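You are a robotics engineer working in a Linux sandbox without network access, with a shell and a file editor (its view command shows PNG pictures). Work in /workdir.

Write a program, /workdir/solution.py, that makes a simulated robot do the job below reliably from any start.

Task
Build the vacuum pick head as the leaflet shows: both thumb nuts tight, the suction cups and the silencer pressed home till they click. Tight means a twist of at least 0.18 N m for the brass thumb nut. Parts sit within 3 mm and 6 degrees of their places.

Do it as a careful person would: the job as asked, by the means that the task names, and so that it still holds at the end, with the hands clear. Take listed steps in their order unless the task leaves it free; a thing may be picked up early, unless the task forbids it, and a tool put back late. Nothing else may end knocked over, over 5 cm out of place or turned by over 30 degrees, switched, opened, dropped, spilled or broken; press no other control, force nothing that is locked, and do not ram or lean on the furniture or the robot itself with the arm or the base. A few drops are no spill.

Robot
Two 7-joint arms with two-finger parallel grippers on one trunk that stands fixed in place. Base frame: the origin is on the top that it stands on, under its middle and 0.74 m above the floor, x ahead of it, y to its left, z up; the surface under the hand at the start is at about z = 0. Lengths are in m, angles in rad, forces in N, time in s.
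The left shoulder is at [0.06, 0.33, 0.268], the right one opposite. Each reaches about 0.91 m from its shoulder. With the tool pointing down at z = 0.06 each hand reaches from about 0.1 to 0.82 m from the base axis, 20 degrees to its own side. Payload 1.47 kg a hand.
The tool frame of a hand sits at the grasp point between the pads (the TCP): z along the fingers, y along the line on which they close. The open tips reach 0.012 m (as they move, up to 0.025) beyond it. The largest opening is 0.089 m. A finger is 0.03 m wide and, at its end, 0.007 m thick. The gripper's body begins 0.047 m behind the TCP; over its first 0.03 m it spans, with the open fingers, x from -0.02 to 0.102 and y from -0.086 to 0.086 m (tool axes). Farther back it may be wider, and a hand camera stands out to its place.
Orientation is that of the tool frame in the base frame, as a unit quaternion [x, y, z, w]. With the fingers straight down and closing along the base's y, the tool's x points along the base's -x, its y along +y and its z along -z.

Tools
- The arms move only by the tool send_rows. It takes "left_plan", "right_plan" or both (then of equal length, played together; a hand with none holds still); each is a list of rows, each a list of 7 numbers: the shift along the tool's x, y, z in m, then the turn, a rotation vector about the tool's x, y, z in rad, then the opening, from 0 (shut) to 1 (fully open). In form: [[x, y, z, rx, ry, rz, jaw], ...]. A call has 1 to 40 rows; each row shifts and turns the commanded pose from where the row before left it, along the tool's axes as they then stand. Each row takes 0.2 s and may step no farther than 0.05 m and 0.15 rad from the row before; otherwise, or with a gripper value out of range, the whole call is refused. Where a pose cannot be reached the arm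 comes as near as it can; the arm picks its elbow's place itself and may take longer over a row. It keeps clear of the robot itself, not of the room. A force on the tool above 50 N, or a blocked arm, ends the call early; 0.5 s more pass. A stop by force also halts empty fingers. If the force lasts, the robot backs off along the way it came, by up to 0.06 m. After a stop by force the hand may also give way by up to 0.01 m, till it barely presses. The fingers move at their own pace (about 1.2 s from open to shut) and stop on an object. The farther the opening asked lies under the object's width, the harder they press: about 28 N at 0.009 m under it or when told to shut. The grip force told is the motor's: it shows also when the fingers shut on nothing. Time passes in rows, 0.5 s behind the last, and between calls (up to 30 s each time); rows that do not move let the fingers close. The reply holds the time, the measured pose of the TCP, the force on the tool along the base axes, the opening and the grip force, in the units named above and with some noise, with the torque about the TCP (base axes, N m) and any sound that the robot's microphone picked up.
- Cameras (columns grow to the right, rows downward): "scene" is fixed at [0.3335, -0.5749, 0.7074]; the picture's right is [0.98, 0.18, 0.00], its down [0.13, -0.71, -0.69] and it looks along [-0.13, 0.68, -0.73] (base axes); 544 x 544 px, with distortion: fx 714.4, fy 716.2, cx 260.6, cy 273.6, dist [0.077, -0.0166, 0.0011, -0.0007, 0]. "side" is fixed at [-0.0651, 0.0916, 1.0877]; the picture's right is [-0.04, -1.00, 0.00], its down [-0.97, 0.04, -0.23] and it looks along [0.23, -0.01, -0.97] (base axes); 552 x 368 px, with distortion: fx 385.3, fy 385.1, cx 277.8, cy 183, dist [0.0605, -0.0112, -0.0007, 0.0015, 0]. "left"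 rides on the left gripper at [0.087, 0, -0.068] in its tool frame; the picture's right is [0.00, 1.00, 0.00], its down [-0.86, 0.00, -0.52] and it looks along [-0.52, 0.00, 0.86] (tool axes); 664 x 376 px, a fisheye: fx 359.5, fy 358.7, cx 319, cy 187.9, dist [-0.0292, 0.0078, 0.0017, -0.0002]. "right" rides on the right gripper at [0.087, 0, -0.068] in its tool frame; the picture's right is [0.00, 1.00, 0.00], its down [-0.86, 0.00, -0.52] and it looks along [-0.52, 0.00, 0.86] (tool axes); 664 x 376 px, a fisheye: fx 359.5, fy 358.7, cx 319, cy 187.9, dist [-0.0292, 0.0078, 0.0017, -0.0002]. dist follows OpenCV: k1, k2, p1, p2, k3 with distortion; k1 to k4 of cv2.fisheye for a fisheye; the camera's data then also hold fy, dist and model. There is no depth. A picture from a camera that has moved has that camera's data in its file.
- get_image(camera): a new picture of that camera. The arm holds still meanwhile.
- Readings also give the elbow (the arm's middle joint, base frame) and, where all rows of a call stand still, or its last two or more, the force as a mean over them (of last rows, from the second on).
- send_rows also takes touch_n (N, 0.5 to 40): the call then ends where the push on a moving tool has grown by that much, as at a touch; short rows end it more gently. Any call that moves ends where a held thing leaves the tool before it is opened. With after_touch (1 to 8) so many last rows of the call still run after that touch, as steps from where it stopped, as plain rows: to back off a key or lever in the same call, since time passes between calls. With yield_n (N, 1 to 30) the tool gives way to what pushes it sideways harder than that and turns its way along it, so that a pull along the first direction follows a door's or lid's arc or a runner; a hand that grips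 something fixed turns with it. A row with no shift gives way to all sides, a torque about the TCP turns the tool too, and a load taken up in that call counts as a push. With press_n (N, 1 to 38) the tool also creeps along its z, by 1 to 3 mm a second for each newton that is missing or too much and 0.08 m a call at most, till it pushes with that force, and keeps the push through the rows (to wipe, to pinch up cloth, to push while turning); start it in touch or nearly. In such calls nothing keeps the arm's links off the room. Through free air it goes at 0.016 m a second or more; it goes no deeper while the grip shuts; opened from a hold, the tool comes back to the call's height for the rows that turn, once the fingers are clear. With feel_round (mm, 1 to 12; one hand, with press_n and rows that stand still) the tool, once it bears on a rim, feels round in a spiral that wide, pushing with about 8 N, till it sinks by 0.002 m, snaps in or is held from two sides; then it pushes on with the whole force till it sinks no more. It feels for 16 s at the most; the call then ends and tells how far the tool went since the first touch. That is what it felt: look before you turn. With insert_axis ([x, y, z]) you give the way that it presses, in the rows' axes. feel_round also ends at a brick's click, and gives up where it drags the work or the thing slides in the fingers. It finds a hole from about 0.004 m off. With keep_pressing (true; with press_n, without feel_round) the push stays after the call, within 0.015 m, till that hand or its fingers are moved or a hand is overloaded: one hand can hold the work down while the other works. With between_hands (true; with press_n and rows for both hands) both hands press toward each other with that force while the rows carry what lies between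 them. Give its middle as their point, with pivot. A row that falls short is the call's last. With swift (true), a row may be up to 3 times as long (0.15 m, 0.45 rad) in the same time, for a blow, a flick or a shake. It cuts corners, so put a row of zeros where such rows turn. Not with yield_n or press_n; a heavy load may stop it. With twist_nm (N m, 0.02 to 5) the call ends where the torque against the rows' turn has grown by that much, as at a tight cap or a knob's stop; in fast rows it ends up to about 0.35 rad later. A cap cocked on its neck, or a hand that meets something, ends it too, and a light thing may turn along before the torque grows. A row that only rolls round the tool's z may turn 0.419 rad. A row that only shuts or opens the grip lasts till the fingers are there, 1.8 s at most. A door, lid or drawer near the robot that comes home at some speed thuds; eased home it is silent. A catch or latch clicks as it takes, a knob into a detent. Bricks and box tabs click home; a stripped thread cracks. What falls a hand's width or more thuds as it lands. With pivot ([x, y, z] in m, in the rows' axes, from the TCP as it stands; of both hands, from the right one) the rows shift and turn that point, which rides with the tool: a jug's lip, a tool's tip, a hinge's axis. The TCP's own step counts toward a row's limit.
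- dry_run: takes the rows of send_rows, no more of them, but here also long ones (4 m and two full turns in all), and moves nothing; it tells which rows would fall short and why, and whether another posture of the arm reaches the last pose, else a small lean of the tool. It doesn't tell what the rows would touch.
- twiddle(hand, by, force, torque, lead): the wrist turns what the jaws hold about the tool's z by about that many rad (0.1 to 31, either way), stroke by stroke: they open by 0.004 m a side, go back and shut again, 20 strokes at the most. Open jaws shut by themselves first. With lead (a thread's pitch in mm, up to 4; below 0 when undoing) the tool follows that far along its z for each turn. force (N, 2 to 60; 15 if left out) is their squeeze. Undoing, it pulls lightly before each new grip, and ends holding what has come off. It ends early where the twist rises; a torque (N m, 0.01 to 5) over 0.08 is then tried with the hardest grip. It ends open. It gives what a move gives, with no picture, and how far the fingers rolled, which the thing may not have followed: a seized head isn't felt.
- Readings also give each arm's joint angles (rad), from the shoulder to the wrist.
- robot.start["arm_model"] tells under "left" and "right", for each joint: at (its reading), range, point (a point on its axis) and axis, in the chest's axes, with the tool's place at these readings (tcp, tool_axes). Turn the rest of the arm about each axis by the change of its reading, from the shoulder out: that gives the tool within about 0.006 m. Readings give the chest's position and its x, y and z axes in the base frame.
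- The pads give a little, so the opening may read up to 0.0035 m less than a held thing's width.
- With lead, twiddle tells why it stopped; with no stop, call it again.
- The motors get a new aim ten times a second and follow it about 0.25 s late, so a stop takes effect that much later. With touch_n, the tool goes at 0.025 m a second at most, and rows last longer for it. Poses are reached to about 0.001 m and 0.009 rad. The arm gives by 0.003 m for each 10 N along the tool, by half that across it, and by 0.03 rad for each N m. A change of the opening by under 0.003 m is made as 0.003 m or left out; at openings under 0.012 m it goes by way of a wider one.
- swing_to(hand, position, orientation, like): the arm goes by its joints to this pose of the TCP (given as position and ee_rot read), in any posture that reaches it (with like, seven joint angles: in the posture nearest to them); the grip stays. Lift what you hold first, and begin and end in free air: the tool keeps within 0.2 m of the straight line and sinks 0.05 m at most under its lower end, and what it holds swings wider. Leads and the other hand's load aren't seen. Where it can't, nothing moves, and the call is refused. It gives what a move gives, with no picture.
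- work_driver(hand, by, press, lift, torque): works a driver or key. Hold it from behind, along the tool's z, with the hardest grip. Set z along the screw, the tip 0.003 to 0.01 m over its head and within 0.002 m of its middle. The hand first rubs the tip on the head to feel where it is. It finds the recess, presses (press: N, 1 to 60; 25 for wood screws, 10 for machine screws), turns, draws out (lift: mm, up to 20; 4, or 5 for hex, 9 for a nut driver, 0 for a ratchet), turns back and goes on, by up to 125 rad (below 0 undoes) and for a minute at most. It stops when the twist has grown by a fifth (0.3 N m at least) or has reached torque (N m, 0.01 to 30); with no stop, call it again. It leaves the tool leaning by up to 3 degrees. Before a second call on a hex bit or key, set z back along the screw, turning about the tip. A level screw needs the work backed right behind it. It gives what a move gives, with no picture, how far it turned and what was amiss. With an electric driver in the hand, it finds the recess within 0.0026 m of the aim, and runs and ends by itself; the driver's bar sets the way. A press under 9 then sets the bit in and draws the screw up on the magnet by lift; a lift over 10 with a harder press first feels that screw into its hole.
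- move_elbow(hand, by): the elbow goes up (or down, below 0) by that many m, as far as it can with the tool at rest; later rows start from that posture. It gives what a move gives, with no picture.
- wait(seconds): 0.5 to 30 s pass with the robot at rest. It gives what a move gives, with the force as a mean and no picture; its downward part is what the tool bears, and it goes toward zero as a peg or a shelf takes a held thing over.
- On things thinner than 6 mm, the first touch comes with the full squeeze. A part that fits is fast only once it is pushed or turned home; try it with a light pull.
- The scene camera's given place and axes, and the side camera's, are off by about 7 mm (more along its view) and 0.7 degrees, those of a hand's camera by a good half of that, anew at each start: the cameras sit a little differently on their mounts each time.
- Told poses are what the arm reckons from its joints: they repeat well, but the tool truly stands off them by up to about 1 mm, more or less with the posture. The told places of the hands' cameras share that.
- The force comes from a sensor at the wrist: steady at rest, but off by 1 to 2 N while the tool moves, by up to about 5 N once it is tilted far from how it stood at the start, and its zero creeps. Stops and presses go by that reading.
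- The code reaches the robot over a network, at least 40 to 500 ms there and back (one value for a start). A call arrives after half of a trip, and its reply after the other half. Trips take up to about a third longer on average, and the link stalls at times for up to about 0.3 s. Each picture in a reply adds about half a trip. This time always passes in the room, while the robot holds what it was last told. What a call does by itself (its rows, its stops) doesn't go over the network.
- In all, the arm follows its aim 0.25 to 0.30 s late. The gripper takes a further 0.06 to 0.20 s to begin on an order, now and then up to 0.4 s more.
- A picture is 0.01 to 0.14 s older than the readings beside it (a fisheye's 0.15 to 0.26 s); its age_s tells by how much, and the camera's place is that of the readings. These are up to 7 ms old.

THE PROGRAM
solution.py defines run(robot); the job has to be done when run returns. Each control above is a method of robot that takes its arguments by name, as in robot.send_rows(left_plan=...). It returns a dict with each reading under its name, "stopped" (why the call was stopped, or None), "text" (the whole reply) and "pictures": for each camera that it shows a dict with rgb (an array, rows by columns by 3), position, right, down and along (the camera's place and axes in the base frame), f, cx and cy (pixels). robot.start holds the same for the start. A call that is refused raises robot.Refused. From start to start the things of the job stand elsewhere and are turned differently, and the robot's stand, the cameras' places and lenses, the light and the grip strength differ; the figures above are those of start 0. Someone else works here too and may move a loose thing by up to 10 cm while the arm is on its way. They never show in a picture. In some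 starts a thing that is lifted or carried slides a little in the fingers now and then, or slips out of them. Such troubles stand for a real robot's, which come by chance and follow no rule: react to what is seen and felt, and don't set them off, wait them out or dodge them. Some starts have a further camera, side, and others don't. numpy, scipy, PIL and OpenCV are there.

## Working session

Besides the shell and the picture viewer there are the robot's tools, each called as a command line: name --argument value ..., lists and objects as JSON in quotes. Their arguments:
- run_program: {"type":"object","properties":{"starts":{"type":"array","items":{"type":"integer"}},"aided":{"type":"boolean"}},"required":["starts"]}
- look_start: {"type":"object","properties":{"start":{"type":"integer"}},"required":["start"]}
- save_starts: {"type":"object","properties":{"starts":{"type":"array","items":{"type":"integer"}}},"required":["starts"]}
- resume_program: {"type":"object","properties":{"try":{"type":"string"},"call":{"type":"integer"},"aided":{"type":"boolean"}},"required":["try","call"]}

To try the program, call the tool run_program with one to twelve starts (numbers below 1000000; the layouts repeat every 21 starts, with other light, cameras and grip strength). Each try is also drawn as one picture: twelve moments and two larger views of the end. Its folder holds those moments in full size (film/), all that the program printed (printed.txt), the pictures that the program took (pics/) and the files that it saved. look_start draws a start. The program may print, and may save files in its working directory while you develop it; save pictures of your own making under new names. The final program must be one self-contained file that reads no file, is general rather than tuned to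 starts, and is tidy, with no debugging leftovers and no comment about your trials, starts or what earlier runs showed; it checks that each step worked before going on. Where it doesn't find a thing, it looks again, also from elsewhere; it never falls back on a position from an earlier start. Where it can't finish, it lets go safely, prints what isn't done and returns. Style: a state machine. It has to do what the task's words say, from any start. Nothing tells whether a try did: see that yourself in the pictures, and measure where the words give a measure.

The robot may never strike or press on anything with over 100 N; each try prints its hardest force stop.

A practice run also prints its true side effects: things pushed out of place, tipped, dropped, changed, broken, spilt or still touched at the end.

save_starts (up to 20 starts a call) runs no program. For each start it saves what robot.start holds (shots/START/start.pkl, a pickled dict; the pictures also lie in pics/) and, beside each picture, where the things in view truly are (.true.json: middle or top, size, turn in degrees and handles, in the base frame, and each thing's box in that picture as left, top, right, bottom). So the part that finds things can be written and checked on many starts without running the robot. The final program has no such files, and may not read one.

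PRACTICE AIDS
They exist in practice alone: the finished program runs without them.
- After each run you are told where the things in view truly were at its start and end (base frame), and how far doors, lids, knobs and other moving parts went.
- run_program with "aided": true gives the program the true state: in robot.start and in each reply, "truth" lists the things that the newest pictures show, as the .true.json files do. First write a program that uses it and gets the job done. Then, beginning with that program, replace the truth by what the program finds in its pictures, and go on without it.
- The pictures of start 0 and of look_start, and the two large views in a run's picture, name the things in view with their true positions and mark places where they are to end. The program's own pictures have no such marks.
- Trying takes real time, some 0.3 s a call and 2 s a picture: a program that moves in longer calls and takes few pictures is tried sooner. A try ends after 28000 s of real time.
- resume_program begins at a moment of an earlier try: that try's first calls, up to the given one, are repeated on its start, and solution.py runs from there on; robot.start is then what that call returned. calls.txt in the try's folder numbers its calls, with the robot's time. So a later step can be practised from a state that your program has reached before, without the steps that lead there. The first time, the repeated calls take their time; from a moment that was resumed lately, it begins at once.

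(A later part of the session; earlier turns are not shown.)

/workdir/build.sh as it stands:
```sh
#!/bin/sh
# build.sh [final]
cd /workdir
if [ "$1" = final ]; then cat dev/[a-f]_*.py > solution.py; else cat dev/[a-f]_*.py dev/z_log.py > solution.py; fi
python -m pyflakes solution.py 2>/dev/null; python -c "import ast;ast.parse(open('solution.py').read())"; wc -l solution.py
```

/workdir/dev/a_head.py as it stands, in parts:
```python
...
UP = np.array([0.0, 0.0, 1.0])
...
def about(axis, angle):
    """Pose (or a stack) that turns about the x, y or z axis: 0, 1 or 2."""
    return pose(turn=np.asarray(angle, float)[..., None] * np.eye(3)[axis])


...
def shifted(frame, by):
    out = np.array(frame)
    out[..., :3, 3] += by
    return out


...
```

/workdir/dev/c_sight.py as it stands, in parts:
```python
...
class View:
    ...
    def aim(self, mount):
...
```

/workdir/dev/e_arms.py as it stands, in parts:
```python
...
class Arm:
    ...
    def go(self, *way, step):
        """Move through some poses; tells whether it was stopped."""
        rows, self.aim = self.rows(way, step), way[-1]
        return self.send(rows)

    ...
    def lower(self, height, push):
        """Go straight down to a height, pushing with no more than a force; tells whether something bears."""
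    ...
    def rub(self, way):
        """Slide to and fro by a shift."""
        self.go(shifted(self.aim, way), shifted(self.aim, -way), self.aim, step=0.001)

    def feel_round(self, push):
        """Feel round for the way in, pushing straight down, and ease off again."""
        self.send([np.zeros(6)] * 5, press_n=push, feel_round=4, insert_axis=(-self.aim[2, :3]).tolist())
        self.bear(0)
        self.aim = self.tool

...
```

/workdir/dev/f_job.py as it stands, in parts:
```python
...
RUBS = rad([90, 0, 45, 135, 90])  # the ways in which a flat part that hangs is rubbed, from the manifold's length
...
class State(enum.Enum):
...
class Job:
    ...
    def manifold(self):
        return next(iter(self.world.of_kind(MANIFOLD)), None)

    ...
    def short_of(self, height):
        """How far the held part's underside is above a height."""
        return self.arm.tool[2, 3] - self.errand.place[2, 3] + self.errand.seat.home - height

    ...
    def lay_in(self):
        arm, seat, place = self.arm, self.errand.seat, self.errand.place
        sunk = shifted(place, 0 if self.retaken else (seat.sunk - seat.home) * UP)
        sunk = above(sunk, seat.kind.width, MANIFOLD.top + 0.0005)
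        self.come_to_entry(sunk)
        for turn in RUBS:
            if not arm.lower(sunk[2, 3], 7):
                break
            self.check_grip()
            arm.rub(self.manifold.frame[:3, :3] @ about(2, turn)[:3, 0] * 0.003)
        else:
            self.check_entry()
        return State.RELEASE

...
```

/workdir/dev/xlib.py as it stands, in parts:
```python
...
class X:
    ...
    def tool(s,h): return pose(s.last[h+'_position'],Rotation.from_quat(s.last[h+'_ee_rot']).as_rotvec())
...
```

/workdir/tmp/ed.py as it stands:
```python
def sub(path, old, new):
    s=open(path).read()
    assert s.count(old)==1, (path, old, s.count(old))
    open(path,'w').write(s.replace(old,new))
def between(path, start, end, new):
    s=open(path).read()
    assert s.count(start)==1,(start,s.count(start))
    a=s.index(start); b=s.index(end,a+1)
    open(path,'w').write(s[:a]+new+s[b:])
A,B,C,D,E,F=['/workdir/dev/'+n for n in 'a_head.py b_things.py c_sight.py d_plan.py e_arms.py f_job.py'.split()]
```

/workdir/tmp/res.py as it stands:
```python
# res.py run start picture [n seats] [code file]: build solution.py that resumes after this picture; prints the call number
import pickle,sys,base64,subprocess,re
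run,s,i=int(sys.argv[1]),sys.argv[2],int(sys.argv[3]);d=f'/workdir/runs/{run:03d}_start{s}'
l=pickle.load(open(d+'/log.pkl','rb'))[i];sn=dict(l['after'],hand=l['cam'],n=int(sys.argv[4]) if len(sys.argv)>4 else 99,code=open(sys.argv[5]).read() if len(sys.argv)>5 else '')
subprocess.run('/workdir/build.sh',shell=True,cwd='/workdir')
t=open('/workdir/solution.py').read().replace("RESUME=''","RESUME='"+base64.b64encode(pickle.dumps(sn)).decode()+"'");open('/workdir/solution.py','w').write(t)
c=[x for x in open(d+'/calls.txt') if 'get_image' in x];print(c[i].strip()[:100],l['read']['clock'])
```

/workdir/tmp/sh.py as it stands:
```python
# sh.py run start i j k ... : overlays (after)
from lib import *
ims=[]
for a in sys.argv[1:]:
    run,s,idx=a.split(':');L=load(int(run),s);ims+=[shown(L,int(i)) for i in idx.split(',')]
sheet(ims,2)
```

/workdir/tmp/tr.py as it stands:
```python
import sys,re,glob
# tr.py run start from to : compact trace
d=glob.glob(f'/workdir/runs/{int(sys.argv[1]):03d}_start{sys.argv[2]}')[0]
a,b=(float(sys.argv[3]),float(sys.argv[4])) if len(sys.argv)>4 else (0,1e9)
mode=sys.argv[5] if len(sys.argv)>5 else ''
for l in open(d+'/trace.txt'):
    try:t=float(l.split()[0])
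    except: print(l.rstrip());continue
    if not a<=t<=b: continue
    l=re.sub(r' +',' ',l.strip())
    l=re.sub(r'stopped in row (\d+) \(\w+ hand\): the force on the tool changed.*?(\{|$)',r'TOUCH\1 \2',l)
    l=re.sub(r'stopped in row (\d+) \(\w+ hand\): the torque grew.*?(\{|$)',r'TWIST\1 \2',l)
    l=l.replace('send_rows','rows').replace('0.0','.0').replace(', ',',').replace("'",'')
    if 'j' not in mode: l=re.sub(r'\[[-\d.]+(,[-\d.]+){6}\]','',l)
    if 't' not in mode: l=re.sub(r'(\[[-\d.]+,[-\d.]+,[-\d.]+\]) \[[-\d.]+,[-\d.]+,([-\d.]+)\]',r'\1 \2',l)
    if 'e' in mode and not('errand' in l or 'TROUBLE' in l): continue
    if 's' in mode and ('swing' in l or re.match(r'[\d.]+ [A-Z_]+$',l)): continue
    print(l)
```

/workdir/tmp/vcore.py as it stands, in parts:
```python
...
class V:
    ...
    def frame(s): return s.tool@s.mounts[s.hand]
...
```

resume_program --try "033_start172" --call 139 --aided true

```text
start 172: the program ran to its end; ended at 330 s after 83 calls; force stops 0; side effects: none; picture: runs/034_start172/film.png
truly, at the start (base frame, m): sintered filter middle [0.07, -0.193, 0.007], turned 97.0 degrees; hard gasket middle [0.112, 0.556, 0.016], turned -81.0 degrees; cup plate middle [0.261, 0.401, 0.018], turned -84.0 degrees; brass thumb nut middle [0.323, 0.124, 0.008], turned -91.0 degrees; brass thumb nut middle [0.056, 0.076, 0.008], turned 73.0 degrees; suction cup middle [0.319, -0.186, 0.012], turned -167.0 degrees; suction cup middle [0.3, -0.033, 0.012], turned 25.0 degrees; suction cup middle [0.253, 0.153, 0.012], turned 45.0 degrees; suction cup middle [0.178, -0.238, 0.012], turned 131.0 degrees; suction cup middle [0.228, -0.202, 0.028], turned 4.0 degrees; plug-in silencer middle [0.219, 0.088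, 0.02], turned -151.0 degrees; pick head leaflet middle [0.489, 0.2, 0.133], turned -87.0 degrees; plate rest middle [0.156, 0.563, 0.007], turned -81.0 degrees; peg board middle [0.233, -0.088, 0.011], turned -88.0 degrees
truly, at the end (base frame, m): sintered filter middle [0.39, -0.157, 0.021], turned 120.0 degrees; hard gasket middle [0.388, -0.158, 0.026], turned -60.0 degrees; cup plate middle [0.261, 0.401, 0.018], turned -84.0 degrees; brass thumb nut middle [0.323, 0.124, 0.008], turned -91.0 degrees; brass thumb nut middle [0.056, 0.076, 0.008], turned 73.0 degrees; suction cup middle [0.319, -0.186, 0.012], turned -167.0 degrees; suction cup middle [0.3, -0.033, 0.012], turned 25.0 degrees; suction cup middle [0.253, 0.153, 0.012], turned 45.0 degrees; suction cup middle [0.178, -0.238, 0.012], turned 131.0 degrees; suction cup middle [0.228, -0.202, 0.028], turned 4.0 degrees; plug-in silencer middle [0.219, 0.088, 0.02], turned -151.0 degrees
start [0.0, 0.0, 0.0] 0.0 F [-0.0, -0.1, 0.4] T [0.06, 0.05, 0.01]
0 -1 [-1.1, -0.3, 3.0] 0.0 F [-0.0, 0.1, -0.9] T [0.03, -0.01, 0.01]
0 -0.5 [-0.5, -0.2, 3.0] 0.0 F [0.1, 0.2, -0.9] T [0.02, -0.02, 0.02]
0 0 [-0.5, -0.2, 3.0] 0.0 F [-0.0, 0.1, -0.7] T [0.04, -0.03, 0.02]
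0 0.5 [-0.1, -0.2, 2.6] 0.0 F [-2.3, 0.3, -0.5] T [0.03, 0.04, 0.02]
0 1 [-0.1, -0.2, 2.5] 0.0 F [-2.3, 0.2, -0.6] T [0.04, 0.05, 0.02]
0 1.5 [0.3, -0.1, 2.6] 0.0 F [-4.5, 0.0, -0.3] T [0.05, 0.03, 0.02]
0 2 [0.3, -0.1, 2.6] 0.0 F [-4.3, 0.1, -0.3] T [0.04, 0.06, 0.02]
0 1 [0.3, -0.1, 2.7] 0.0 F [-2.6, 0.1, -1.0] T [0.05, 0.05, 0.01]
0 0 [0.2, -0.2, 2.6] 0.0 F [-0.0, 0.1, -0.5] T [0.04, 0.01, 0.02]
0 -1 [-0.8, -0.2, 3.4] 0.0 F [0.0, 0.1, -0.5] T [0.04, -0.02, 0.01]
0 -1.5 [-1.6, -0.2, 3.2] 0.0 F [0.4, 0.2, -0.2] T [0.02, 0.01, 0.01]
0 -2 [-1.5, -0.3, 3.2] 0.0 F [0.2, 0.2, -0.2] T [0.02, -0.0, 0.01]
0 0 [-0.2, -0.1, 3.1] 0.0 F [0.0, 0.1, -0.2] T [0.04, -0.01, 0.01]
1 0.5 [-0.2, 0.3, 3.0] 0.0 F [-0.0, -1.7, -0.1] T [-0.0, -0.0, 0.01]
1 1 [-0.2, 0.3, 3.0] 0.0 F [-0.1, -2.1, -0.1] T [-0.02, -0.05, 0.01]
1 1.5 [-0.2, 0.3, 2.9] 0.0 F [-0.1, -2.7, -0.1] T [0.0, -0.01, 0.03]
1 2 [-0.1, 0.5, 2.9] 0.0 F [-0.2, -3.6, 0.1] T [-0.02, -0.02, 0.04]
1 1 [-0.1, 0.5, 2.9] 0.0 F [-0.1, -2.6, -0.0] T [-0.03, -0.03, 0.02]
1 0 [-0.1, 0.4, 2.8] 0.0 F [0.1, -0.4, 0.0] T [0.01, -0.02, -0.02]
1 -0.5 [-0.1, 0.4, 2.7] 0.0 F [0.0, 0.0, -0.4] T [0.02, -0.02, -0.02]
1 -1 [-0.1, -0.8, 2.3] 0.0 F [0.1, 0.2, -0.5] T [0.03, -0.01, 0.0]
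1 -1.5 [-0.1, -0.8, 2.3] 0.0 F [0.1, 0.3, -0.4] T [0.02, -0.01, 0.0]
1 -2 [-0.2, -1.6, 3.3] 0.0 F [-0.0, 0.4, -0.5] T [0.03, -0.03, -0.01]
1 0 [-0.1, 0.6, 3.0] 0.0 F [-0.2, 0.2, -0.5] T [0.01, -0.05, -0.01]
3 0.3 [-0.1, 0.6, 3.0] 0.0 F [-0.3, 0.3, -0.4] T [0.01, -0.05, -0.01]
3 0.6 [-0.1, 0.3, 2.9] 0.26 F [0.1, -0.9, -0.4] T [-0.03, -0.06, -0.14]
3 0.9 [-0.2, -0.3, 2.7] 0.51 F [0.6, -1.2, -0.7] T [-0.0, -0.01, -0.16]
3 1.2 [-0.1, -0.4, 2.5] 0.51 F [-0.5, -2.0, 0.1] T [-0.04, -0.05, -0.24]
3 0 [0.0, 0.4, 2.4] 0.0 F [0.0, -0.6, -0.1] T [0.01, -0.03, -0.02]
3 -0.3 [0.0, 0.4, 2.3] 0.0 F [-0.0, -0.1, -0.5] T [-0.01, -0.04, -0.02]
3 -0.6 [0.2, 0.2, 3.2] -0.26 F [-0.1, -1.4, -0.5] T [0.02, -0.05, 0.17]
3 -0.9 [0.3, -0.1, 3.1] -0.51 F [0.1, -1.4, 0.0] T [0.01, 0.0, 0.17]
3 -1.2 [0.2, -0.4, 3.0] -0.67 F [0.1, -1.3, -0.2] T [-0.0, -0.0, 0.21]
3 0 [0.2, 0.6, 2.8] -0.16 F [-0.1, -0.3, -0.1] T [0.02, -0.0, 0.05]
The pick head is built.
clock 329.6 pictures 1 cpu 2
```

```bash
cd /workdir && cat > tmp/c10.py <<'E'
def probe(job=job,say=say):
    arm=job.arm;M=job.manifold.frame;rng=np.random.default_rng(1)
    def settle(r=.0035,n=32):
        top=shifted(arm.aim,0.004*UP);k=np.arange(n+1)
        arm.go(*shifted(np.tile(top,(n+1,1,1)),(r*(1-k/n))[:,None]*np.c_[np.cos(k*np.pi/4),np.sin(k*np.pi/4),0*k]),step=.004)
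    base=arm.aim;low=base[2,3]-.005
    for trial in range(16):
        a=rng.uniform(0,6.28);top=shifted(base,.005*UP)
        arm.go(shifted(arm.aim,(top[2,3]-arm.aim[2,3])*UP),top,shifted(top,.003*np.array([np.cos(a),np.sin(a),0]))@about(2,rng.normal()*.005),step=.002)
        out=[]
        for n,turn in enumerate(RUBS):
            b=arm.lower(low,7);out.append((round(1e3*(arm.tool[2,3]-base[2,3]),1),round(arm.load,1)))
            if not b: break
            if trial%2: settle()
            else: arm.rub(M[:3,:3]@about(2,turn)[:3,0]*.003)
        print('settle' if trial%2 else 'rub   ',[(float(a),float(b)) for a,b in out],np.round(arm.torque,2).tolist(),flush=True)
    job.todo=[]
    return State.FINISH
job.lay_in=probe
E
python tmp/res.py 33 172 20 1 tmp/c10.py
```

```text
2368 solution.py
139 234.3 s get_image 234.1
```

resume_program --try "033_start172" --call 139 --aided true

```text
start 172: the program ran to its end; ended at 616 s after 195 calls; force stops 0; side effects: none; picture: runs/035_start172/film.png
truly, at the start (base frame, m): sintered filter middle [0.07, -0.193, 0.007], turned 97.0 degrees; hard gasket middle [0.112, 0.556, 0.016], turned -81.0 degrees; cup plate middle [0.261, 0.401, 0.018], turned -84.0 degrees; brass thumb nut middle [0.323, 0.124, 0.008], turned -91.0 degrees; brass thumb nut middle [0.056, 0.076, 0.008], turned 73.0 degrees; suction cup middle [0.319, -0.186, 0.012], turned -167.0 degrees; suction cup middle [0.3, -0.033, 0.012], turned 25.0 degrees; suction cup middle [0.253, 0.153, 0.012], turned 45.0 degrees; suction cup middle [0.178, -0.238, 0.012], turned 131.0 degrees; suction cup middle [0.228, -0.202, 0.028], turned 4.0 degrees; plug-in silencer middle [0.219, 0.088, 0.02], turned -151.0 degrees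; pick head leaflet middle [0.489, 0.2, 0.133], turned -87.0 degrees; plate rest middle [0.156, 0.563, 0.007], turned -81.0 degrees; peg board middle [0.233, -0.088, 0.011], turned -88.0 degrees
truly, at the end (base frame, m): sintered filter middle [0.391, -0.156, 0.021], turned 120.0 degrees; hard gasket middle [0.39, -0.155, 0.026], turned -60.0 degrees; cup plate middle [0.261, 0.401, 0.018], turned -84.0 degrees; brass thumb nut middle [0.323, 0.124, 0.008], turned -91.0 degrees; brass thumb nut middle [0.056, 0.076, 0.008], turned 73.0 degrees; suction cup middle [0.319, -0.186, 0.012], turned -167.0 degrees; suction cup middle [0.3, -0.033, 0.012], turned 25.0 degrees; suction cup middle [0.253, 0.153, 0.012], turned 45.0 degrees; suction cup middle [0.178, -0.238, 0.012], turned 131.0 degrees; suction cup middle [0.228, -0.202, 0.028], turned 4.0 degrees; plug-in silencer middle [0.219, 0.088, 0.02], turned -151.0 degrees
rub    [(-2.0, 6.2), (-2.7, 6.1), (-4.6, 6.1), (-5.3, 6.7), (-5.3, 4.9)] [-0.16, -0.16, 0.15]
settle [(1.5, 6.1), (-5.4, -0.9)] [0.02, -0.06, 0.01]
rub    [(-0.6, 6.1), (-0.7, 6.4), (-0.7, 6.9), (-2.5, 6.1), (-4.0, 6.1)] [-0.41, -0.18, 0.01]
settle [(-0.7, 6.1), (-5.4, -0.8)] [0.0, -0.04, 0.01]
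rub    [(-1.3, 6.1), (-1.2, 6.5), (-1.3, 6.5), (-1.4, 6.5), (-1.3, 7.4)] [0.29, 0.01, -0.04]
settle [(-1.4, 8.1), (-1.5, 6.6), (-3.4, 6.9), (-5.6, -1.4)] [0.03, -0.01, 0.07]
rub    [(-1.5, 6.5), (-5.6, 4.8), (-6.8, 3.8), (-6.8, 2.4)] [-0.27, -0.12, 0.0]
settle [(-2.7, 6.2), (-5.3, -1.2)] [-0.05, 0.02, 0.01]
rub    [(-2.7, 7.4), (-2.8, 7.8), (-3.0, 6.3), (-4.6, 4.5), (-4.9, 3.9)] [-0.44, -0.13, 0.0]
settle [(-3.2, 7.1), (-4.7, -0.3)] [-0.14, -0.08, -0.04]
rub    [(-3.2, 6.3), (-3.3, 7.1), (-3.4, 7.6), (-3.6, 7.5), (-4.1, 9.5)] [0.04, -0.03, -0.04]
settle [(-4.0, 6.7), (-6.3, -1.1)] [-0.08, -0.05, 0.26]
rub    [(-4.1, 6.1), (-4.1, 6.6), (-5.8, 3.3), (-5.8, 3.2), (-6.0, 2.0)] [-0.35, -0.13, -0.08]
settle [(-4.2, 6.2), (-4.6, 6.2), (-5.2, -1.3)] [-0.04, 0.05, -0.02]
rub    [(-4.6, 1.7)] [-0.2, 0.0, 0.22]
settle [(-4.6, -0.6)] [-0.17, 0.02, -0.2]
The pick head is built.
clock 615.4 pictures 1 cpu 2
```

```bash
cd /workdir && cat > tmp/e90.py <<'E'
from ed import *
sub(E,'''    def feel_round(self, push):''','''    def circle_in(self):
        """Lift a little and go round in a shrinking spiral, which centres a loose thing that the held part sits on."""
        top, count = shifted(self.aim, 0.004 * UP), 32
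        self.go(*[shifted(top, about(2, n * np.pi / 4)[:3, 0] * 0.0035 * (1 - n / count)) for n in range(count + 1)],
                step=0.004)

    def feel_round(self, push):''')
sub(F,'''            arm.rub(self.manifold.frame[:3, :3] @ about(2, turn)[:3, 0] * 0.003)
''','''            if self.short_of(seat.entry - 0.007) < 0:
                arm.circle_in()
            else:
                arm.rub(self.manifold.frame[:3, :3] @ about(2, turn)[:3, 0] * 0.003)
''')
E
cd tmp && python e90.py && cd .. && python tmp/res.py 33 171 17 2
```

```text
2377 solution.py
123 199.0 s get_image 198.9
```

resume_program --try "033_start171" --call 123 --aided true

```text
start 171: the program ran to its end; ended at 296 s after 57 calls; force stops 0; side effects: none; picture: runs/036_start171/film.png
truly, at the start (base frame, m): sintered filter middle [0.078, 0.139, 0.007], turned -96.0 degrees; hard gasket middle [0.027, 0.544, 0.016], turned -81.0 degrees; cup plate middle [0.196, 0.53, 0.01], turned 126.0 degrees; brass thumb nut middle [0.346, 0.025, 0.008], turned -5.0 degrees; brass thumb nut middle [0.242, 0.197, 0.008], turned -164.0 degrees; suction cup middle [0.026, 0.1, 0.012], turned 113.0 degrees; suction cup middle [0.337, 0.311, 0.012], turned 30.0 degrees; suction cup middle [0.007, 0.183, 0.012], turned -136.0 degrees; suction cup middle [0.207, -0.224, 0.012], turned 1.0 degrees; suction cup middle [0.02, -0.143, 0.012], turned 19.0 degrees; plug-in silencer middle [0.073, -0.02, 0.02], turned -38.0 degrees; pick head leaflet middle [0.529, 0.207, 0.133], turned -98.0 degrees; peg board middle [0.25, -0.075, 0.011], turned -90.0 degrees; vacuum manifold middle [0.16, 0.235, 0.024], turned -90.0 degrees; plate rest middle [0.072, 0.551, 0.007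], turned -81.0 degrees
truly, at the end (base frame, m): sintered filter middle [0.342, -0.201, 0.021], turned -90.0 degrees; hard gasket middle [0.341, -0.201, 0.026], turned -90.0 degrees; cup plate middle [0.341, -0.201, 0.038], turned 90.0 degrees; brass thumb nut middle [0.346, 0.025, 0.008], turned -5.0 degrees; brass thumb nut middle [0.242, 0.197, 0.008], turned -164.0 degrees; suction cup middle [0.026, 0.1, 0.012], turned 113.0 degrees; suction cup middle [0.337, 0.311, 0.012], turned 30.0 degrees; suction cup middle [0.007, 0.183, 0.012], turned -136.0 degrees; suction cup middle [0.207, -0.224, 0.012], turned 1.0 degrees; suction cup middle [0.02, -0.143, 0.012], turned 19.0 degrees; plug-in silencer middle [0.073, -0.02, 0.02], turned -38.0 degrees
The pick head is built.
clock 296.0 pictures 5 cpu 10
```

```bash
cd /workdir/tmp && export OMP_NUM_THREADS=1 && python tr.py 036 171 190 400 | cut -c1-160 | grep -v swing_to | head -70; python tr.py 033 179 150 400 e | cut -c1-200; python sh.py 033:179:15,16,17,19,25,30
```

```text
199.9 rows l 1 [0.3416 -0.1886 0.1324] [0.1,-0.2,-0.3] .0 .0641 
201.8 picture 0
201.8 CHOOSE
201.8 errand left gasket att 0 -> gasket over the studs cost 1.6 open .064 lean -18 [0.3410 -0.1987 .0516] [0.3410 -0.2040 .0240] cpu 2.1
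201.8 GRASP
205.7 rows l 4 [0.3415 -0.1930 .0706] [-0.2,.0,-0.4] .02 .0641 
207.5 rows l 6 {touch_n: 4} [0.3407 -0.1990 .0515] [-0.2,.0,-0.3] .01 .0641 
209.2 rows l 1 [0.3407 -0.1990 .0516] [-0.1,0.1,-0.4] .01 .048 
209.2 LAY_IN
21.0 rows l 1 [0.3408 -0.1991 .0511] [-0.2,-0.2,0.7] .02 .048 
210.8 rows l 1 [0.3408 -0.1993 .0505] [-0.9,-0.3,2.8] .01 .048 
218.2 rows l 34 [0.3414 -0.1985 .0531] [-0.2,1.1,-0.7] .02 .048 
219.5 rows l 2 {touch_n: 3} [0.3417 -0.1983 .0515] [-0.2,0.2,-0.5] .03 .048  TOUCH2 
220.3 rows l 1 [0.3418 -0.1984 .0510] [-0.5,.0,0.6] -.01 .048 
221.1 rows l 1 [0.3417 -0.1983 .0508] [-0.8,-0.3,1.6] .01 .048 
221.9 rows l 1 [0.3417 -0.1984 .0504] [-0.9,-0.7,2.4] .0 .048 
229.4 rows l 34 [0.3420 -0.1982 .0530] [-0.3,0.7,-0.8] .01 .048 
230.3 rows l 2 [0.3417 -0.1983 .0507] [-0.2,0.4,0.5] .01 .048 
231.2 rows l 1 [0.3417 -0.1983 .0506] [-0.7,-0.4,1.0] .02 .048 
232.0 rows l 1 [0.3417 -0.1983 .0503] [-1.0,-0.6,2.1] .04 .048 
232.0 RELEASE
232.0 off gasket over the studs [-0.8,0.7,-3.7]
233.2 rows l 1 [0.3417 -0.1983 .0491] [-0.5,-0.2,-0.4] .02 .0641 
234.6 rows l 4 [0.3410 -0.1860 0.1322] [-0.4,-0.2,-0.6] .02 .0641 
235.7 picture 1
235.7 CHOOSE
235.7 errand left cup plate att 0 -> cup plate over the studs cost 2.2 open .064 lean -15 [0.1927 0.5339 .0255] [0.3414 -0.2020 .0283] cpu 3.2
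235.7 APPROACH
246.1 picture 2
246.1 CHOOSE
246.1 errand left cup plate att 0 -> cup plate over the studs cost 2.0 open .064 lean -15 [0.1931 0.5340 .0254] [0.3414 -0.2020 .0283] cpu 2.9
246.1 GRASP
250.8 rows l 4 [0.1898 0.5384 .0448] [-0.6,-0.4,-0.6] .03 .0641 
252.4 rows l 5 {touch_n: 4} [0.1930 0.5343 .0257] [-0.5,.0,-0.4] .02 .0641 
254.3 rows l 1 [0.1927 0.5344 .0261] [-0.5,0.6,3.1] .02 .048 
255.9 rows l 4 [0.1866 0.5423 0.1092] [-0.4,-0.1,-3.0] .01 .048 
255.9 CARRY
262.3 picture 3
262.3 LAY_IN
265.2 rows l 6 [0.3418 -0.1956 .0914] [-0.7,-0.1,-2.9] .03 .048 
267.9 rows l 15 {touch_n: 3} [0.3416 -0.1960 .0771] [-0.9,-0.4,-2.5] .05 .048  TOUCH10 
268.9 rows l 2 [0.3417 -0.1957 .0760] [-1.1,-2.6,-2.0] .08 .048 
269.9 rows l 2 [0.3418 -0.1957 .0729] [-1.6,-2.7,-1.8] 0.12 .048 
270.7 rows l 1 [0.3418 -0.1958 .0715] [-1.7,-2.6,-1.9] 0.11 .048 
271.5 rows l 1 [0.3418 -0.1954 .0693] [-1.8,-2.9,-1.9] 0.11 .048 
272.5 rows l 2 [0.3421 -0.1957 .0676] [-1.9,-2.8,-1.6] 0.15 .048 
273.3 rows l 1 [0.3419 -0.1954 .0648] [-1.3,-1.7,-2.2] .05 .048 
274.3 rows l 2 [0.3419 -0.1955 .0648] [-2.5,1.3,2.9] .09 .048 
275.1 rows l 1 [0.3419 -0.1955 .0648] [-2.5,1.2,3.3] 0.13 .048 
282.6 rows l 34 [0.3421 -0.1952 .0660] [-0.7,-0.1,-3.1] .03 .048 
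283.6 rows l 2 {touch_n: 3} [0.3420 -0.1954 .0624] [-0.8,.0,-3.0] .04 .048 
283.6 RELEASE
283.6 off cup plate over the studs [-1.3,0.2,-3.6]
284.8 rows l 1 [0.3420 -0.1954 .0624] [-0.7,-0.3,-0.7] .03 .0643 
286.2 rows l 4 [0.3418 -0.1837 0.1462] [-0.5,-0.6,-0.3] .02 .0643 
287.3 picture 4
287.3 CHOOSE
287.3 FINISH
156.2 errand left gasket att 0 -> gasket over the studs cost 4.1 open .064 lean 0 [.0397 0.5688 .0288] [0.3680 -0.1194 .0240] cpu 1.0
168.7 errand left gasket att 0 -> gasket over the studs cost 1.8 open .064 lean 0 [.0394 0.5680 .0283] [0.3680 -0.1194 .0240] cpu 0.8
185.0 TROUBLE CARRY the manifold does not show clearly
193.4 TROUBLE CARRY the manifold does not show clearly
198.3 TROUBLE CARRY the manifold does not show clearly
206.6 TROUBLE CARRY the manifold does not show clearly
223.1 errand right gasket att 0 -> gasket over the studs cost 3.2 open .064 lean -0 [0.4806 -.0989 .0244] [0.3676 -0.1211 .0237] cpu 4.2
247.1 errand right gasket att 0 -> gasket over the studs cost 1.0 open .064 lean 0 [0.4798 -.0992 .0223] [0.3673 -0.1212 .0236] cpu 0.3
278.0 errand left cup plate att 0 -> cup plate over the studs cost 4.6 open .064 lean -0 [0.1449 0.5608 .0366] [0.3676 -0.1215 .0278] cpu 2.0
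289.5 errand left cup plate att 0 -> cup plate over the studs cost 2.3 open .064 lean -0 [0.1448 0.5602 .0367] [0.3676 -0.1215 .0278] cpu 1.8
307.6 TROUBLE CARRY the manifold does not show clearly
315.8 TROUBLE CARRY the manifold does not show clearly
347.1 errand left thumb nut att 0 -> thumb nut 1 tight cost 1.1 open .044 lean 0 [0.3087 0.1050 .0319] [0.3172 -0.2058 .0358] cpu 0.5
352.9 errand left thumb nut att 0 -> thumb nut 1 tight cost 1.0 open .044 lean 0 [0.3077 0.1060 .0319] [0.3172 -0.2058 .0358] cpu 0.3
365.9 TROUBLE CARRY the manifold does not show clearly
371.9 TROUBLE CARRY the manifold does not show clearly
378.1 TROUBLE CARRY the manifold does not show clearly
```

View /workdir/tmp/m.png

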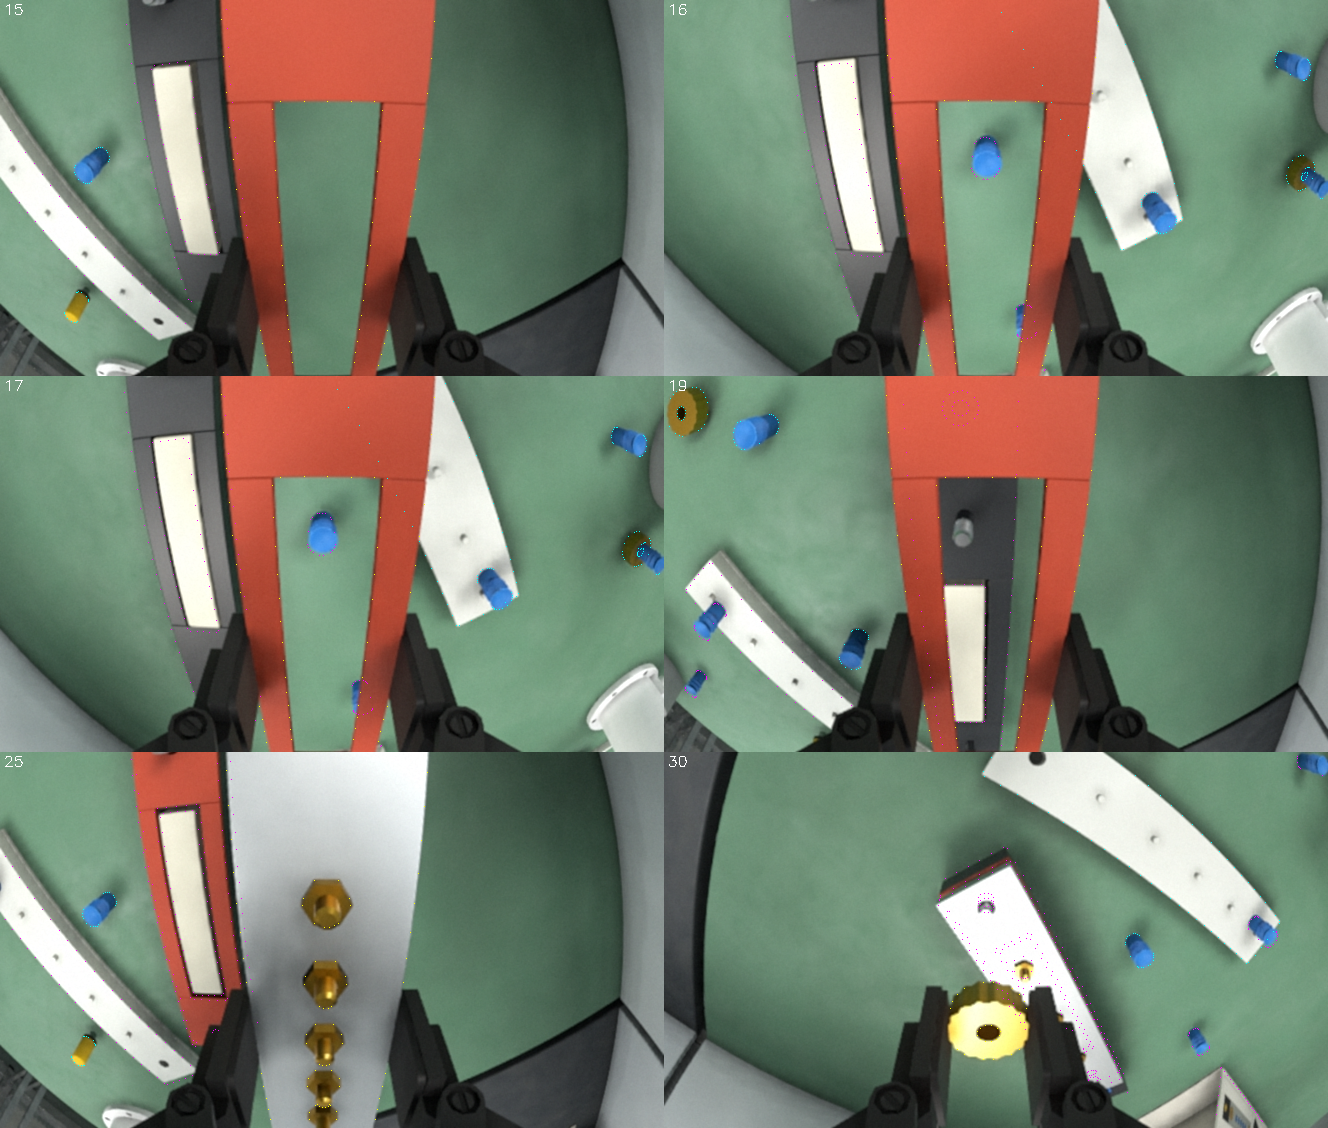

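```bash
cd /workdir && sed -n 1,330p dev/c_sight.py
```

```text
# ------------------------------------------------------------------- sight

MOUNT = np.array([[0, -.8559, -.51716, .08657], [1, 0, 0, 0], [0, -.51716, .8559, -.0683], [0, 0, 0, 1]])
TABLE_GREEN = np.array([0.72, 1.0, 0.84])
CHANNELS = {"pale": (1, 0, 0), "dark": (0, -1, 0), "blue": (-.5, -.5, 1), "gold": (1, -.6, -.4)}
COMPASS = circle(0, 1.0, 0.0, 20)[:, :2]
COARSE = 4  # pixels for each cell of a coarse picture


def table_colour(pictures):
    """The table's colour in one camera: the greenest large part of its pictures."""
    pixels = np.vstack([picture["rgb"][::8, ::8].reshape(-1, 3) for picture in pictures]) + 1.0
    pixels = pixels[pixels[:, 1] > np.percentile(pixels[:, 1], 30)]
    greenness = np.log(pixels) @ [-1, 2, -1]
    return np.median(pixels[greenness > 0.8 * np.percentile(greenness, 85)], axis=0)


class View:
    """A hand camera's picture, balanced on the table's green, with what the robot itself hides."""

    def __init__(self, picture, tool, opening, robot_beads, mount, table):
        self.focal = np.array([picture["f"], picture["fy"]])
        self.centre = np.array([picture["cx"], picture["cy"]])
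        self.bend = np.r_[picture["dist"][3::-1], 1.0]
        self.size = np.array(picture["rgb"].shape[1::-1])
        self.tool, self.opening, self.robot_beads = tool, opening, robot_beads
        self.aim(mount)
        self.balance(cv2.GaussianBlur(picture["rgb"].astype(np.float32), (0, 0), 0.7), table)

    def aim(self, mount):
        self.frame = self.tool @ mount
        self.into, self.eye = inverse(self.frame), self.frame[:3, 3]
        cells = [np.arange((COARSE - 1) / 2, size, COARSE) for size in self.size]
        self.coarse_rays = self.rays(np.stack(np.meshgrid(*cells), -1))
        self.cover = np.full(self.size[::-1], np.inf, np.float32)
        fingers = place_beads(self.tool, finger_beads(self.opening))
        for spheres, in_front in ((self.robot_beads, False), (fingers, True)):
            far = np.linalg.norm(spheres[:, :3] - self.eye, axis=1)
            spots, ahead = self.project(spheres[:, :3]), carry(self.into, spheres[:, :3])[:, 2] / far
            for n in np.argsort(-far):
                if ahead[n] > 0.2:
                    radius = self.focal[0] * spheres[n, 3] / far[n] * (1.3 - 0.25 * ahead[n]) + 3
                    cv2.circle(self.cover, spots[n].round().astype(int), int(radius),
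                               0.0 if in_front else far[n] - 0.3 * spheres[n, 3], -1)

    def balance(self, rgb, table):
        """Scale the colours so that the table has its known green, and sort the pixels by colour."""
        coarse = (cv2.resize(rgb, self.coarse_rays.shape[1::-1], interpolation=cv2.INTER_AREA) + 1) / table
        alike = np.linalg.norm(np.log(coarse / coarse[..., 1:2]), axis=-1) < 0.08
        light = np.median(np.r_[coarse[alike, 1], np.ones(200)])
        self.rgb = rgb * np.float32(TABLE_GREEN / table / light)
        red, green, blue = np.moveaxis(cv2.GaussianBlur(self.rgb, (0, 0), 0.7) + np.float32(0.04), -1, 0)
        warm, cold = np.log(red / green / 0.73), np.log(blue / green / 0.845)
        plain = (warm > 0.13) & (warm < 0.65) & (np.abs(cold - 0.1) < 0.35)
        masks = {"table": (warm < 0.11) & (warm > -0.3) & (np.abs(cold) < 0.1) & (green > 0.3),
                 "blue": (cold - warm > 0.55) & (cold > 0.3),
                 "gold": (cold < -0.3) & (warm > 0.0) & (warm < 0.95),
                 "yellow": (cold < -0.92) & (green > 0.65),
                 "glare": (warm > 0.2) & (warm < 0.65) & (cold < 0.2) & (red > 1.2),
                 "red": warm > 0.95,
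                 "grey": plain,
                 "pale": plain & (red > 0.95),
                 "dark": plain & (green < 0.75)}
        self.masks = {colour: mask.astype(np.uint8) for colour, mask in masks.items()}

    def behind(self, colour):
        """The same view, but with the pixels of a colour taken to hide whatever is there."""
        view = copy.copy(self)
        view.cover = np.where(cv2.dilate(self.masks[colour], disc(2)), np.float32(0), self.cover)
        return view

    def project(self, points):
        seen = carry(self.into, points)
        aside = np.hypot(seen[..., 0], seen[..., 1]) + 1e-12
        angle = np.minimum(np.arctan2(aside, seen[..., 2]), 1.5)
        scale = angle * np.polyval(self.bend, angle ** 2) / aside
        return seen[..., :2] * scale[..., None] * self.focal + self.centre

    def rays(self, spots):
        plane = (spots - self.centre) / self.focal
        angle = bent = np.linalg.norm(plane, axis=-1, keepdims=True)
        for _ in range(4):
            angle = bent / np.polyval(self.bend, angle ** 2)
        return np.concatenate([unit(plane) * np.sin(angle), np.cos(angle)], -1) @ self.frame[:3, :3].T

    def on_level(self, rays, z):
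        return self.eye + rays * (self.eye[2] - z) / np.maximum(-rays[..., 2:], 0.05)

    @staticmethod
    def sample(image, spots, how=cv2.INTER_NEAREST):
        return cv2.remap(image, spots.astype(np.float32), None, how)

    def shows(self, points, solids):
        """Which points lie in the picture, hidden neither by the robot nor by these bodies."""
        spots, far = self.project(points), np.linalg.norm(points - self.eye, axis=-1)
        inside = np.all((spots > 4) & (spots < self.size - 5), axis=-1)
        return (inside & (self.sample(self.cover, spots[None])[0] > far)
                & (solids.depth(self.eye, unit(points - self.eye)) > far - 0.002))

    def outline(self, kind, frame):
        """Points on a kind's edges as they would show here, with outward directions and channels."""
        out, eye = [], carry(inverse(frame), self.eye)
        for rim in kind.rims:
            if rim.side * unit(eye - rim.points[0])[2] < 0.3 * abs(rim.side):
                continue
            shown = dot(eye - rim.points, rim.outward) > 0
            points = rim.points - np.outer(shown, rim.sink * UP)
            spots, ahead, beside = self.project(carry(frame, np.stack(
                [points, points + 1e-4 * rim.along, points + 1e-4 * rim.outward])))
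            normals = unit(ahead - spots)[:, ::-1] * [1, -1]
            out.append((points, normals * np.sign(dot(normals, beside - spots))[:, None], rim.colour))
        for colour, cloud in kind.knobs:
            out.append((cloud[np.argmax(self.project(carry(frame, cloud)) @ COMPASS.T, 0)], COMPASS, colour))
        return (carry(frame, np.vstack([points for points, _, _ in out])),
                np.vstack([normals for _, normals, _ in out]),
                np.vstack([np.tile(CHANNELS[colour], (len(points), 1)) for points, _, colour in out]))

    def edges(self, spots, normals, channels, reach):
        """How far along each normal its channel falls most steeply, in pixels; nan where it doesn't."""
        steps = np.arange(-reach - 1.5, reach + 1.6, 0.5)
        lines, aside = spots[:, None] + steps[:, None] * normals[:, None], normals[:, None, ::-1] * [1, -1]
        colours = sum(self.sample(self.rgb, lines + side * aside, cv2.INTER_LINEAR) for side in (-1, 0, 1))
        profile = dot(colours, channels[:, None]) / 3
        fall = profile[:, :-4] - profile[:, 4:]
        before, here, after, steps = fall[:, :-2], fall[:, 1:-1], fall[:, 2:], steps[3:-3]
        worth = (here >= before) * (here > after) * (here > 0.06) * here * np.exp(-(steps / reach) ** 2)
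        best = np.arange(len(spots)), np.argmax(worth, axis=1)
        nudge = 0.25 * (before - after)[best] / np.minimum((before - 2 * here + after)[best], -1e-6)
        return np.where(worth[best] > 0, steps[best[1]] + nudge, np.nan)

    def stencil(self, cloud, origin=(0, 0), size=None):
        """The outline of a cloud of points, filled, in the picture or in a window of it."""
        image = np.zeros(self.size[::-1] if size is None else size, np.uint8)
        corners = np.round(8 * (self.project(cloud) - origin)).astype(np.int32)
        return cv2.fillConvexPoly(image, cv2.convexHull(corners), 1, shift=3)


@dataclass
class Fit:
    frame: np.ndarray
    quality: float  # share of the edge points in view that lie on an edge of the picture
    shown: float    # share of the edge points that are in view
    count: float    # and their number


def fit(sights, frame, slack, reaches, others, hinge=None, close=1.2):
    """Move a frame till the members' edges in each (view, members) lie on those of the picture.

    It moves along and about the axes of hinge, about as far as slack says for each of the six.
    The shares count for the worse of the hinge's x and y, so that a bar's ends weigh as its sides do.
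    """
    hinge = frame if hinge is None else hinge
    slack, moved, start = np.asarray(slack, float), np.zeros(6), inverse(hinge) @ frame
    for reach in reaches:
        matches = []
        for view, members in sights:
            for n, (kind, place) in enumerate(members):
                points, normals, channels = view.outline(kind, frame @ place)
                shown = view.shows(points, others + Solids([(k, frame @ p) for k, p in members[n + 1:]]))
                spots = view.project(points)
                goals = dot(spots, normals) + view.edges(spots, normals, channels, reach)
                matches.append((view, carry(start @ inverse(frame), points), normals, goals, shown))
        shown = np.concatenate([match[-1] for match in matches])
        if shown.sum() < 5:
            return Fit(frame, 0.0, 0.0, 0.0)
        for _ in range(3):
            slopes, misses = [], []
            for view, local, normals, goals, _ in matches:
                points = carry(pose(moved[:3], moved[3:]), local)
                reached = dot(view.project(carry(hinge, points + 1e-5 * np.eye(4, 3)[:, None])), normals)
                pull = (reached[:3] - reached[3]).T / 1e-5
                slopes.append(np.c_[pull, np.cross(points - moved[:3], pull)])
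                misses.append(goals - reached[3])
            slopes, misses = np.vstack(slopes), np.nan_to_num(np.concatenate(misses), nan=1e3)
            trust = shown / (1 + (misses / (0.3 * reach)) ** 2) ** 2 / max(0.5 * reach, 1.0) ** 2
            weighted = (slopes * slack).T * trust
            moved += slack * np.linalg.solve(weighted @ (slopes * slack) + np.eye(6),
                                             weighted @ misses - moved / np.maximum(slack, 1e-9))
        frame = hinge @ pose(moved[:3], moved[3:]) @ start
    bearing = unit(slopes[:, :2]) ** 2
    return Fit(frame, np.min((shown & (np.abs(misses) < close)) @ bearing / (shown @ bearing + 0.3)),
               np.min(shown @ bearing / bearing.sum(axis=0)) * len(sights), np.min(shown @ bearing))


def fit_held(view, thing):
    """Fit a part between the pads, which leave it free to slide down and to pitch."""
    sideways = 0.0 if thing.kind.round else 1.0
    slack = (.0015, .0005 * sideways, .004, 0, .04, .005 * sideways)
    hinge = shifted(about(2, np.arctan2(-view.tool[0, 1], view.tool[1, 1])), view.tool[:3, 3])

    def best_from(shifts, pitches):
        starts = [hinge @ pose((shift, 0, -drop), (0, pitch, 0)) @ inverse(hinge) @ thing.frame
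                  for shift in shifts for drop in (0, 0.004) for pitch in pitches]
        return max((fit([(view, thing.features())], start, slack, (10, 6, 3, 2), Solids([]), hinge, close=1.8)
                    for start in starts), key=worth)

    def worth(found):
        return found.quality - 15 * min(distance(found.frame, thing.frame), 0.006)

    found = best_from(BARBS if thing.kind is PLATE else [0], [0])
    if found.quality > 0.75 or thing.kind.round:
        return found
    return max(found, best_from([0], rad([4, -4, 8, -8, 14, -14])), key=worth)


def finger_edges(opening):
    """The edges of the dark fingers that their hand's camera sees against the table."""
    y, z = opening / 2 - 0.0001, tip(opening)
    lines = [((.0157, y + .003, z - .0011), (.0157, y + .0055, z - .0011), 4, UP),
             ((.0157, y + .007, z - .003), (.0157, y + .007, z - .015), 6, (0, 1, 0))]
    if opening > 0.045:
        lines += [((-.011, y, z - .00015), (.009, y, z - .00015), 6, (0, -1, 0)),
                  ((-.01445, y, z - .005), (-.01445, y, z - .025), 6, (0, -1, 0))]
    rims = [Rim("dark", np.linspace(a, b, count) * flip, unit(np.subtract(b, a)) * flip, flip * outward)
            for a, b, count, outward in lines for flip in np.array([[1, 1, 1], [1, -1, 1]])]
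    return Kind("fingers", "dark", [], rims)


def calibrate(views):
    """Where a camera truly sits on its hand, from views of the fingers at several openings."""
    sights = []
    for view in views:
        view = copy.copy(view)
        view.tool = np.eye(4)
        view.aim(MOUNT)
        view.cover[:] = np.inf
        sights.append((view, [(finger_edges(view.opening), np.eye(4))]))
    shifts = np.array(list(itertools.product(range(-2, 3), repeat=3))) * (.004, .004, .007) @ MOUNT[:3, :3].T
    rough = sorted((fit(sights, pose(shift), [.005] * 3 + [0] * 3, (12, 6, 3), Solids([]), MOUNT) for shift in shifts),
                   key=lambda found: found.quality)
    found = max((fit(sights, start.frame, [.005] * 3 + [.01] * 3, (4, 2, 2), Solids([]), MOUNT) for start in rough[-4:]),
                key=lambda found: found.quality)
    if found.quality < 0.5:
        raise Trouble("the fingers do not show where they should")
    return inverse(found.frame) @ MOUNT


# ------------------------------------------------------- finding flat things

CELL = 0.004
ROLLS = rad([25, -25, 45, -45, 65, -65])  # at which a fallen part may lean on something
GRID = np.stack(np.meshgrid(np.arange(-0.36, 0.68, CELL), np.arange(-1.0, 1.0, CELL), indexing="ij"), -1)


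def from_above(views, z, solids, colours):
    """For each cell of the grid at a height: the share of the views in which it has each colour."""
    shares, total = np.zeros((len(colours),) + GRID.shape[:2], np.float32), np.zeros(GRID.shape[:2])
    for view in views:
        span = 1.5 * view.eye[2]
        window = tuple(slice(*np.clip((np.array([-span, span]) + at - first) / CELL, 0, 999).astype(int))
                       for at, first in zip(view.eye, GRID[0, 0]))
        points = np.dstack([GRID[window], np.full(total[window].shape, z)])
        spots, far = view.project(points), np.linalg.norm(points - view.eye, axis=-1)
        free = np.isinf(solids.depth(view.eye, view.coarse_rays)).astype(np.uint8)
        weight = view.sample(free, spots / COARSE - 0.4) * (view.sample(view.cover, spots) > far) / far ** 4
        total[window] += weight
        for share, colour in zip(shares, colours):
            share[window] += weight * view.sample(view.masks[colour], spots)
    return dict(zip(colours, shares / np.float32(total + 1e-9))), total > 0


def likely_places(thing, views, solids):
    """The frames at which a thing's coloured rectangles agree best with the views."""
    members = [(kind, place) for kind, place in thing.members() if kind.face]
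    face = [(colour, x + place[0, 3], y, half_x, half_y) for kind, place in members
            for colour, x, y, half_x, half_y in kind.face if kind is thing.kind or colour not in (None, "table")]
    colours = sorted({colour for colour, *_ in face if colour})
    level = 0.007 if thing.kind in (GASKET, PLATE) else 0.0
    shares, seen = from_above(views, level + max(kind.top + place[2, 3] for kind, place in members), solids, colours)
    if not seen.any():
        return []
    window = ndimage.find_objects(seen.astype(int))[0]
    layers = {colour: (share - shares[thing.kind.colour if colour == "table" else "table"])[window]
              for colour, share in shares.items()}
    for colour in {"blue", "gold"} & set(colours):
        layers[colour] = np.minimum(2 * cv2.dilate(shares[colour][window], np.ones((3, 3))), 1)
    span = int(max(np.hypot(abs(x) + half_x, abs(y) + half_y) for _, x, y, half_x, half_y in face) / CELL) + 1
    cells = np.dstack(np.mgrid[-span:span + 1, -span:span + 1]) * CELL
    yaws = rad(np.arange(0, 360 if thing.kind in (MANIFOLD, EASEL) else 180, 5))
    scores = []
    for yaw in yaws:
        local, paint = cells @ about(2, yaw)[:2, :2], np.full(cells.shape[:2], -1)
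        for colour, x, y, half_x, half_y in face:
            inside = np.all(np.abs(local - [x, y]) <= [half_x, half_y], axis=-1)
            paint[inside] = colours.index(colour) if colour else -1
        kernels = [(colour, np.float32(paint == n)) for n, colour in enumerate(colours) if n in paint]
        scores.append(sum(cv2.filter2D(layers[colour], -1, kernel / kernel.sum(), borderType=cv2.BORDER_CONSTANT)
                          for colour, kernel in kernels) / len(kernels))
    best, turn = np.max(scores, axis=0), np.argmax(scores, axis=0)
    out = []
    while len(out) < (14 if thing.kind is EASEL else 4) and best.max() > 0.25:
        cell = np.unravel_index(np.argmax(best), best.shape)
        out.append(flat(*GRID[window][cell], yaws[turn[cell]], level))
        best[np.linalg.norm(GRID[window] - GRID[window][cell], axis=-1) < 0.03] = -1
    return out


def leaning(kind, frame, roll, view):
    """The frame of a flat thing that stands on one long edge, where a view shows it as if it had this frame."""
    top = carry(frame, (0, 0, kind.top))
    middle = view.on_level(unit(top - view.eye), kind.width / 2 * abs(np.sin(roll)) + kind.top * np.cos(roll))
    return shifted(about(2, yaw_of(frame)) @ about(0, roll) @ lifted(-kind.top), middle)


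def fit_flat(thing, frame, views, others, reaches):
    """Fit a flat thing; one that may lie aslant is laid level if it nearly is."""
    sights, close = [(view, thing.features()) for view in views], 1.7 if len(views) == 1 else 2.2
    if thing.kind is EASEL:
        reaches, close = [max(reach, 6) for reach in reaches], 4.0
    if thing.kind in (GASKET, PLATE) or (thing.kind is FILTER and frame[2, 3] > 0.004):
        found = fit(sights, frame, (.01, .01, .008, .25, .06, .06), reaches, others, close=close)
        level = min((0.0, REST.top), key=lambda z: abs(z - found.frame[2, 3]))
        if abs(found.frame[2, 3] - level) > 0.003 or found.frame[2, 2] < np.cos(0.05):
            return found
        frame, reaches = flat(*found.frame[:2, 3], yaw_of(found.frame), level), reaches[-2:]
    elif frame[2, 2] > np.cos(0.05):
        frame = flat(*frame[:2, 3], yaw_of(frame), frame[2, 3] * (frame[2, 3] > 0.004))
    return fit(sights, frame, (.01, .01, .0005, .002, .002, .06), reaches, others, close=close)


# ------------------------------------------------------- finding round parts

ROUND_KINDS = {"gold": (NUT, SILENCER), "blue": (CUP,)}
ATTITUDES = [(0, 0.0)] + [(1, yaw) for yaw in rad(np.arange(0, 180, 20))]


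def knob_stencil(view, members, colour):
    out = np.zeros(view.size[::-1], np.uint8)
```

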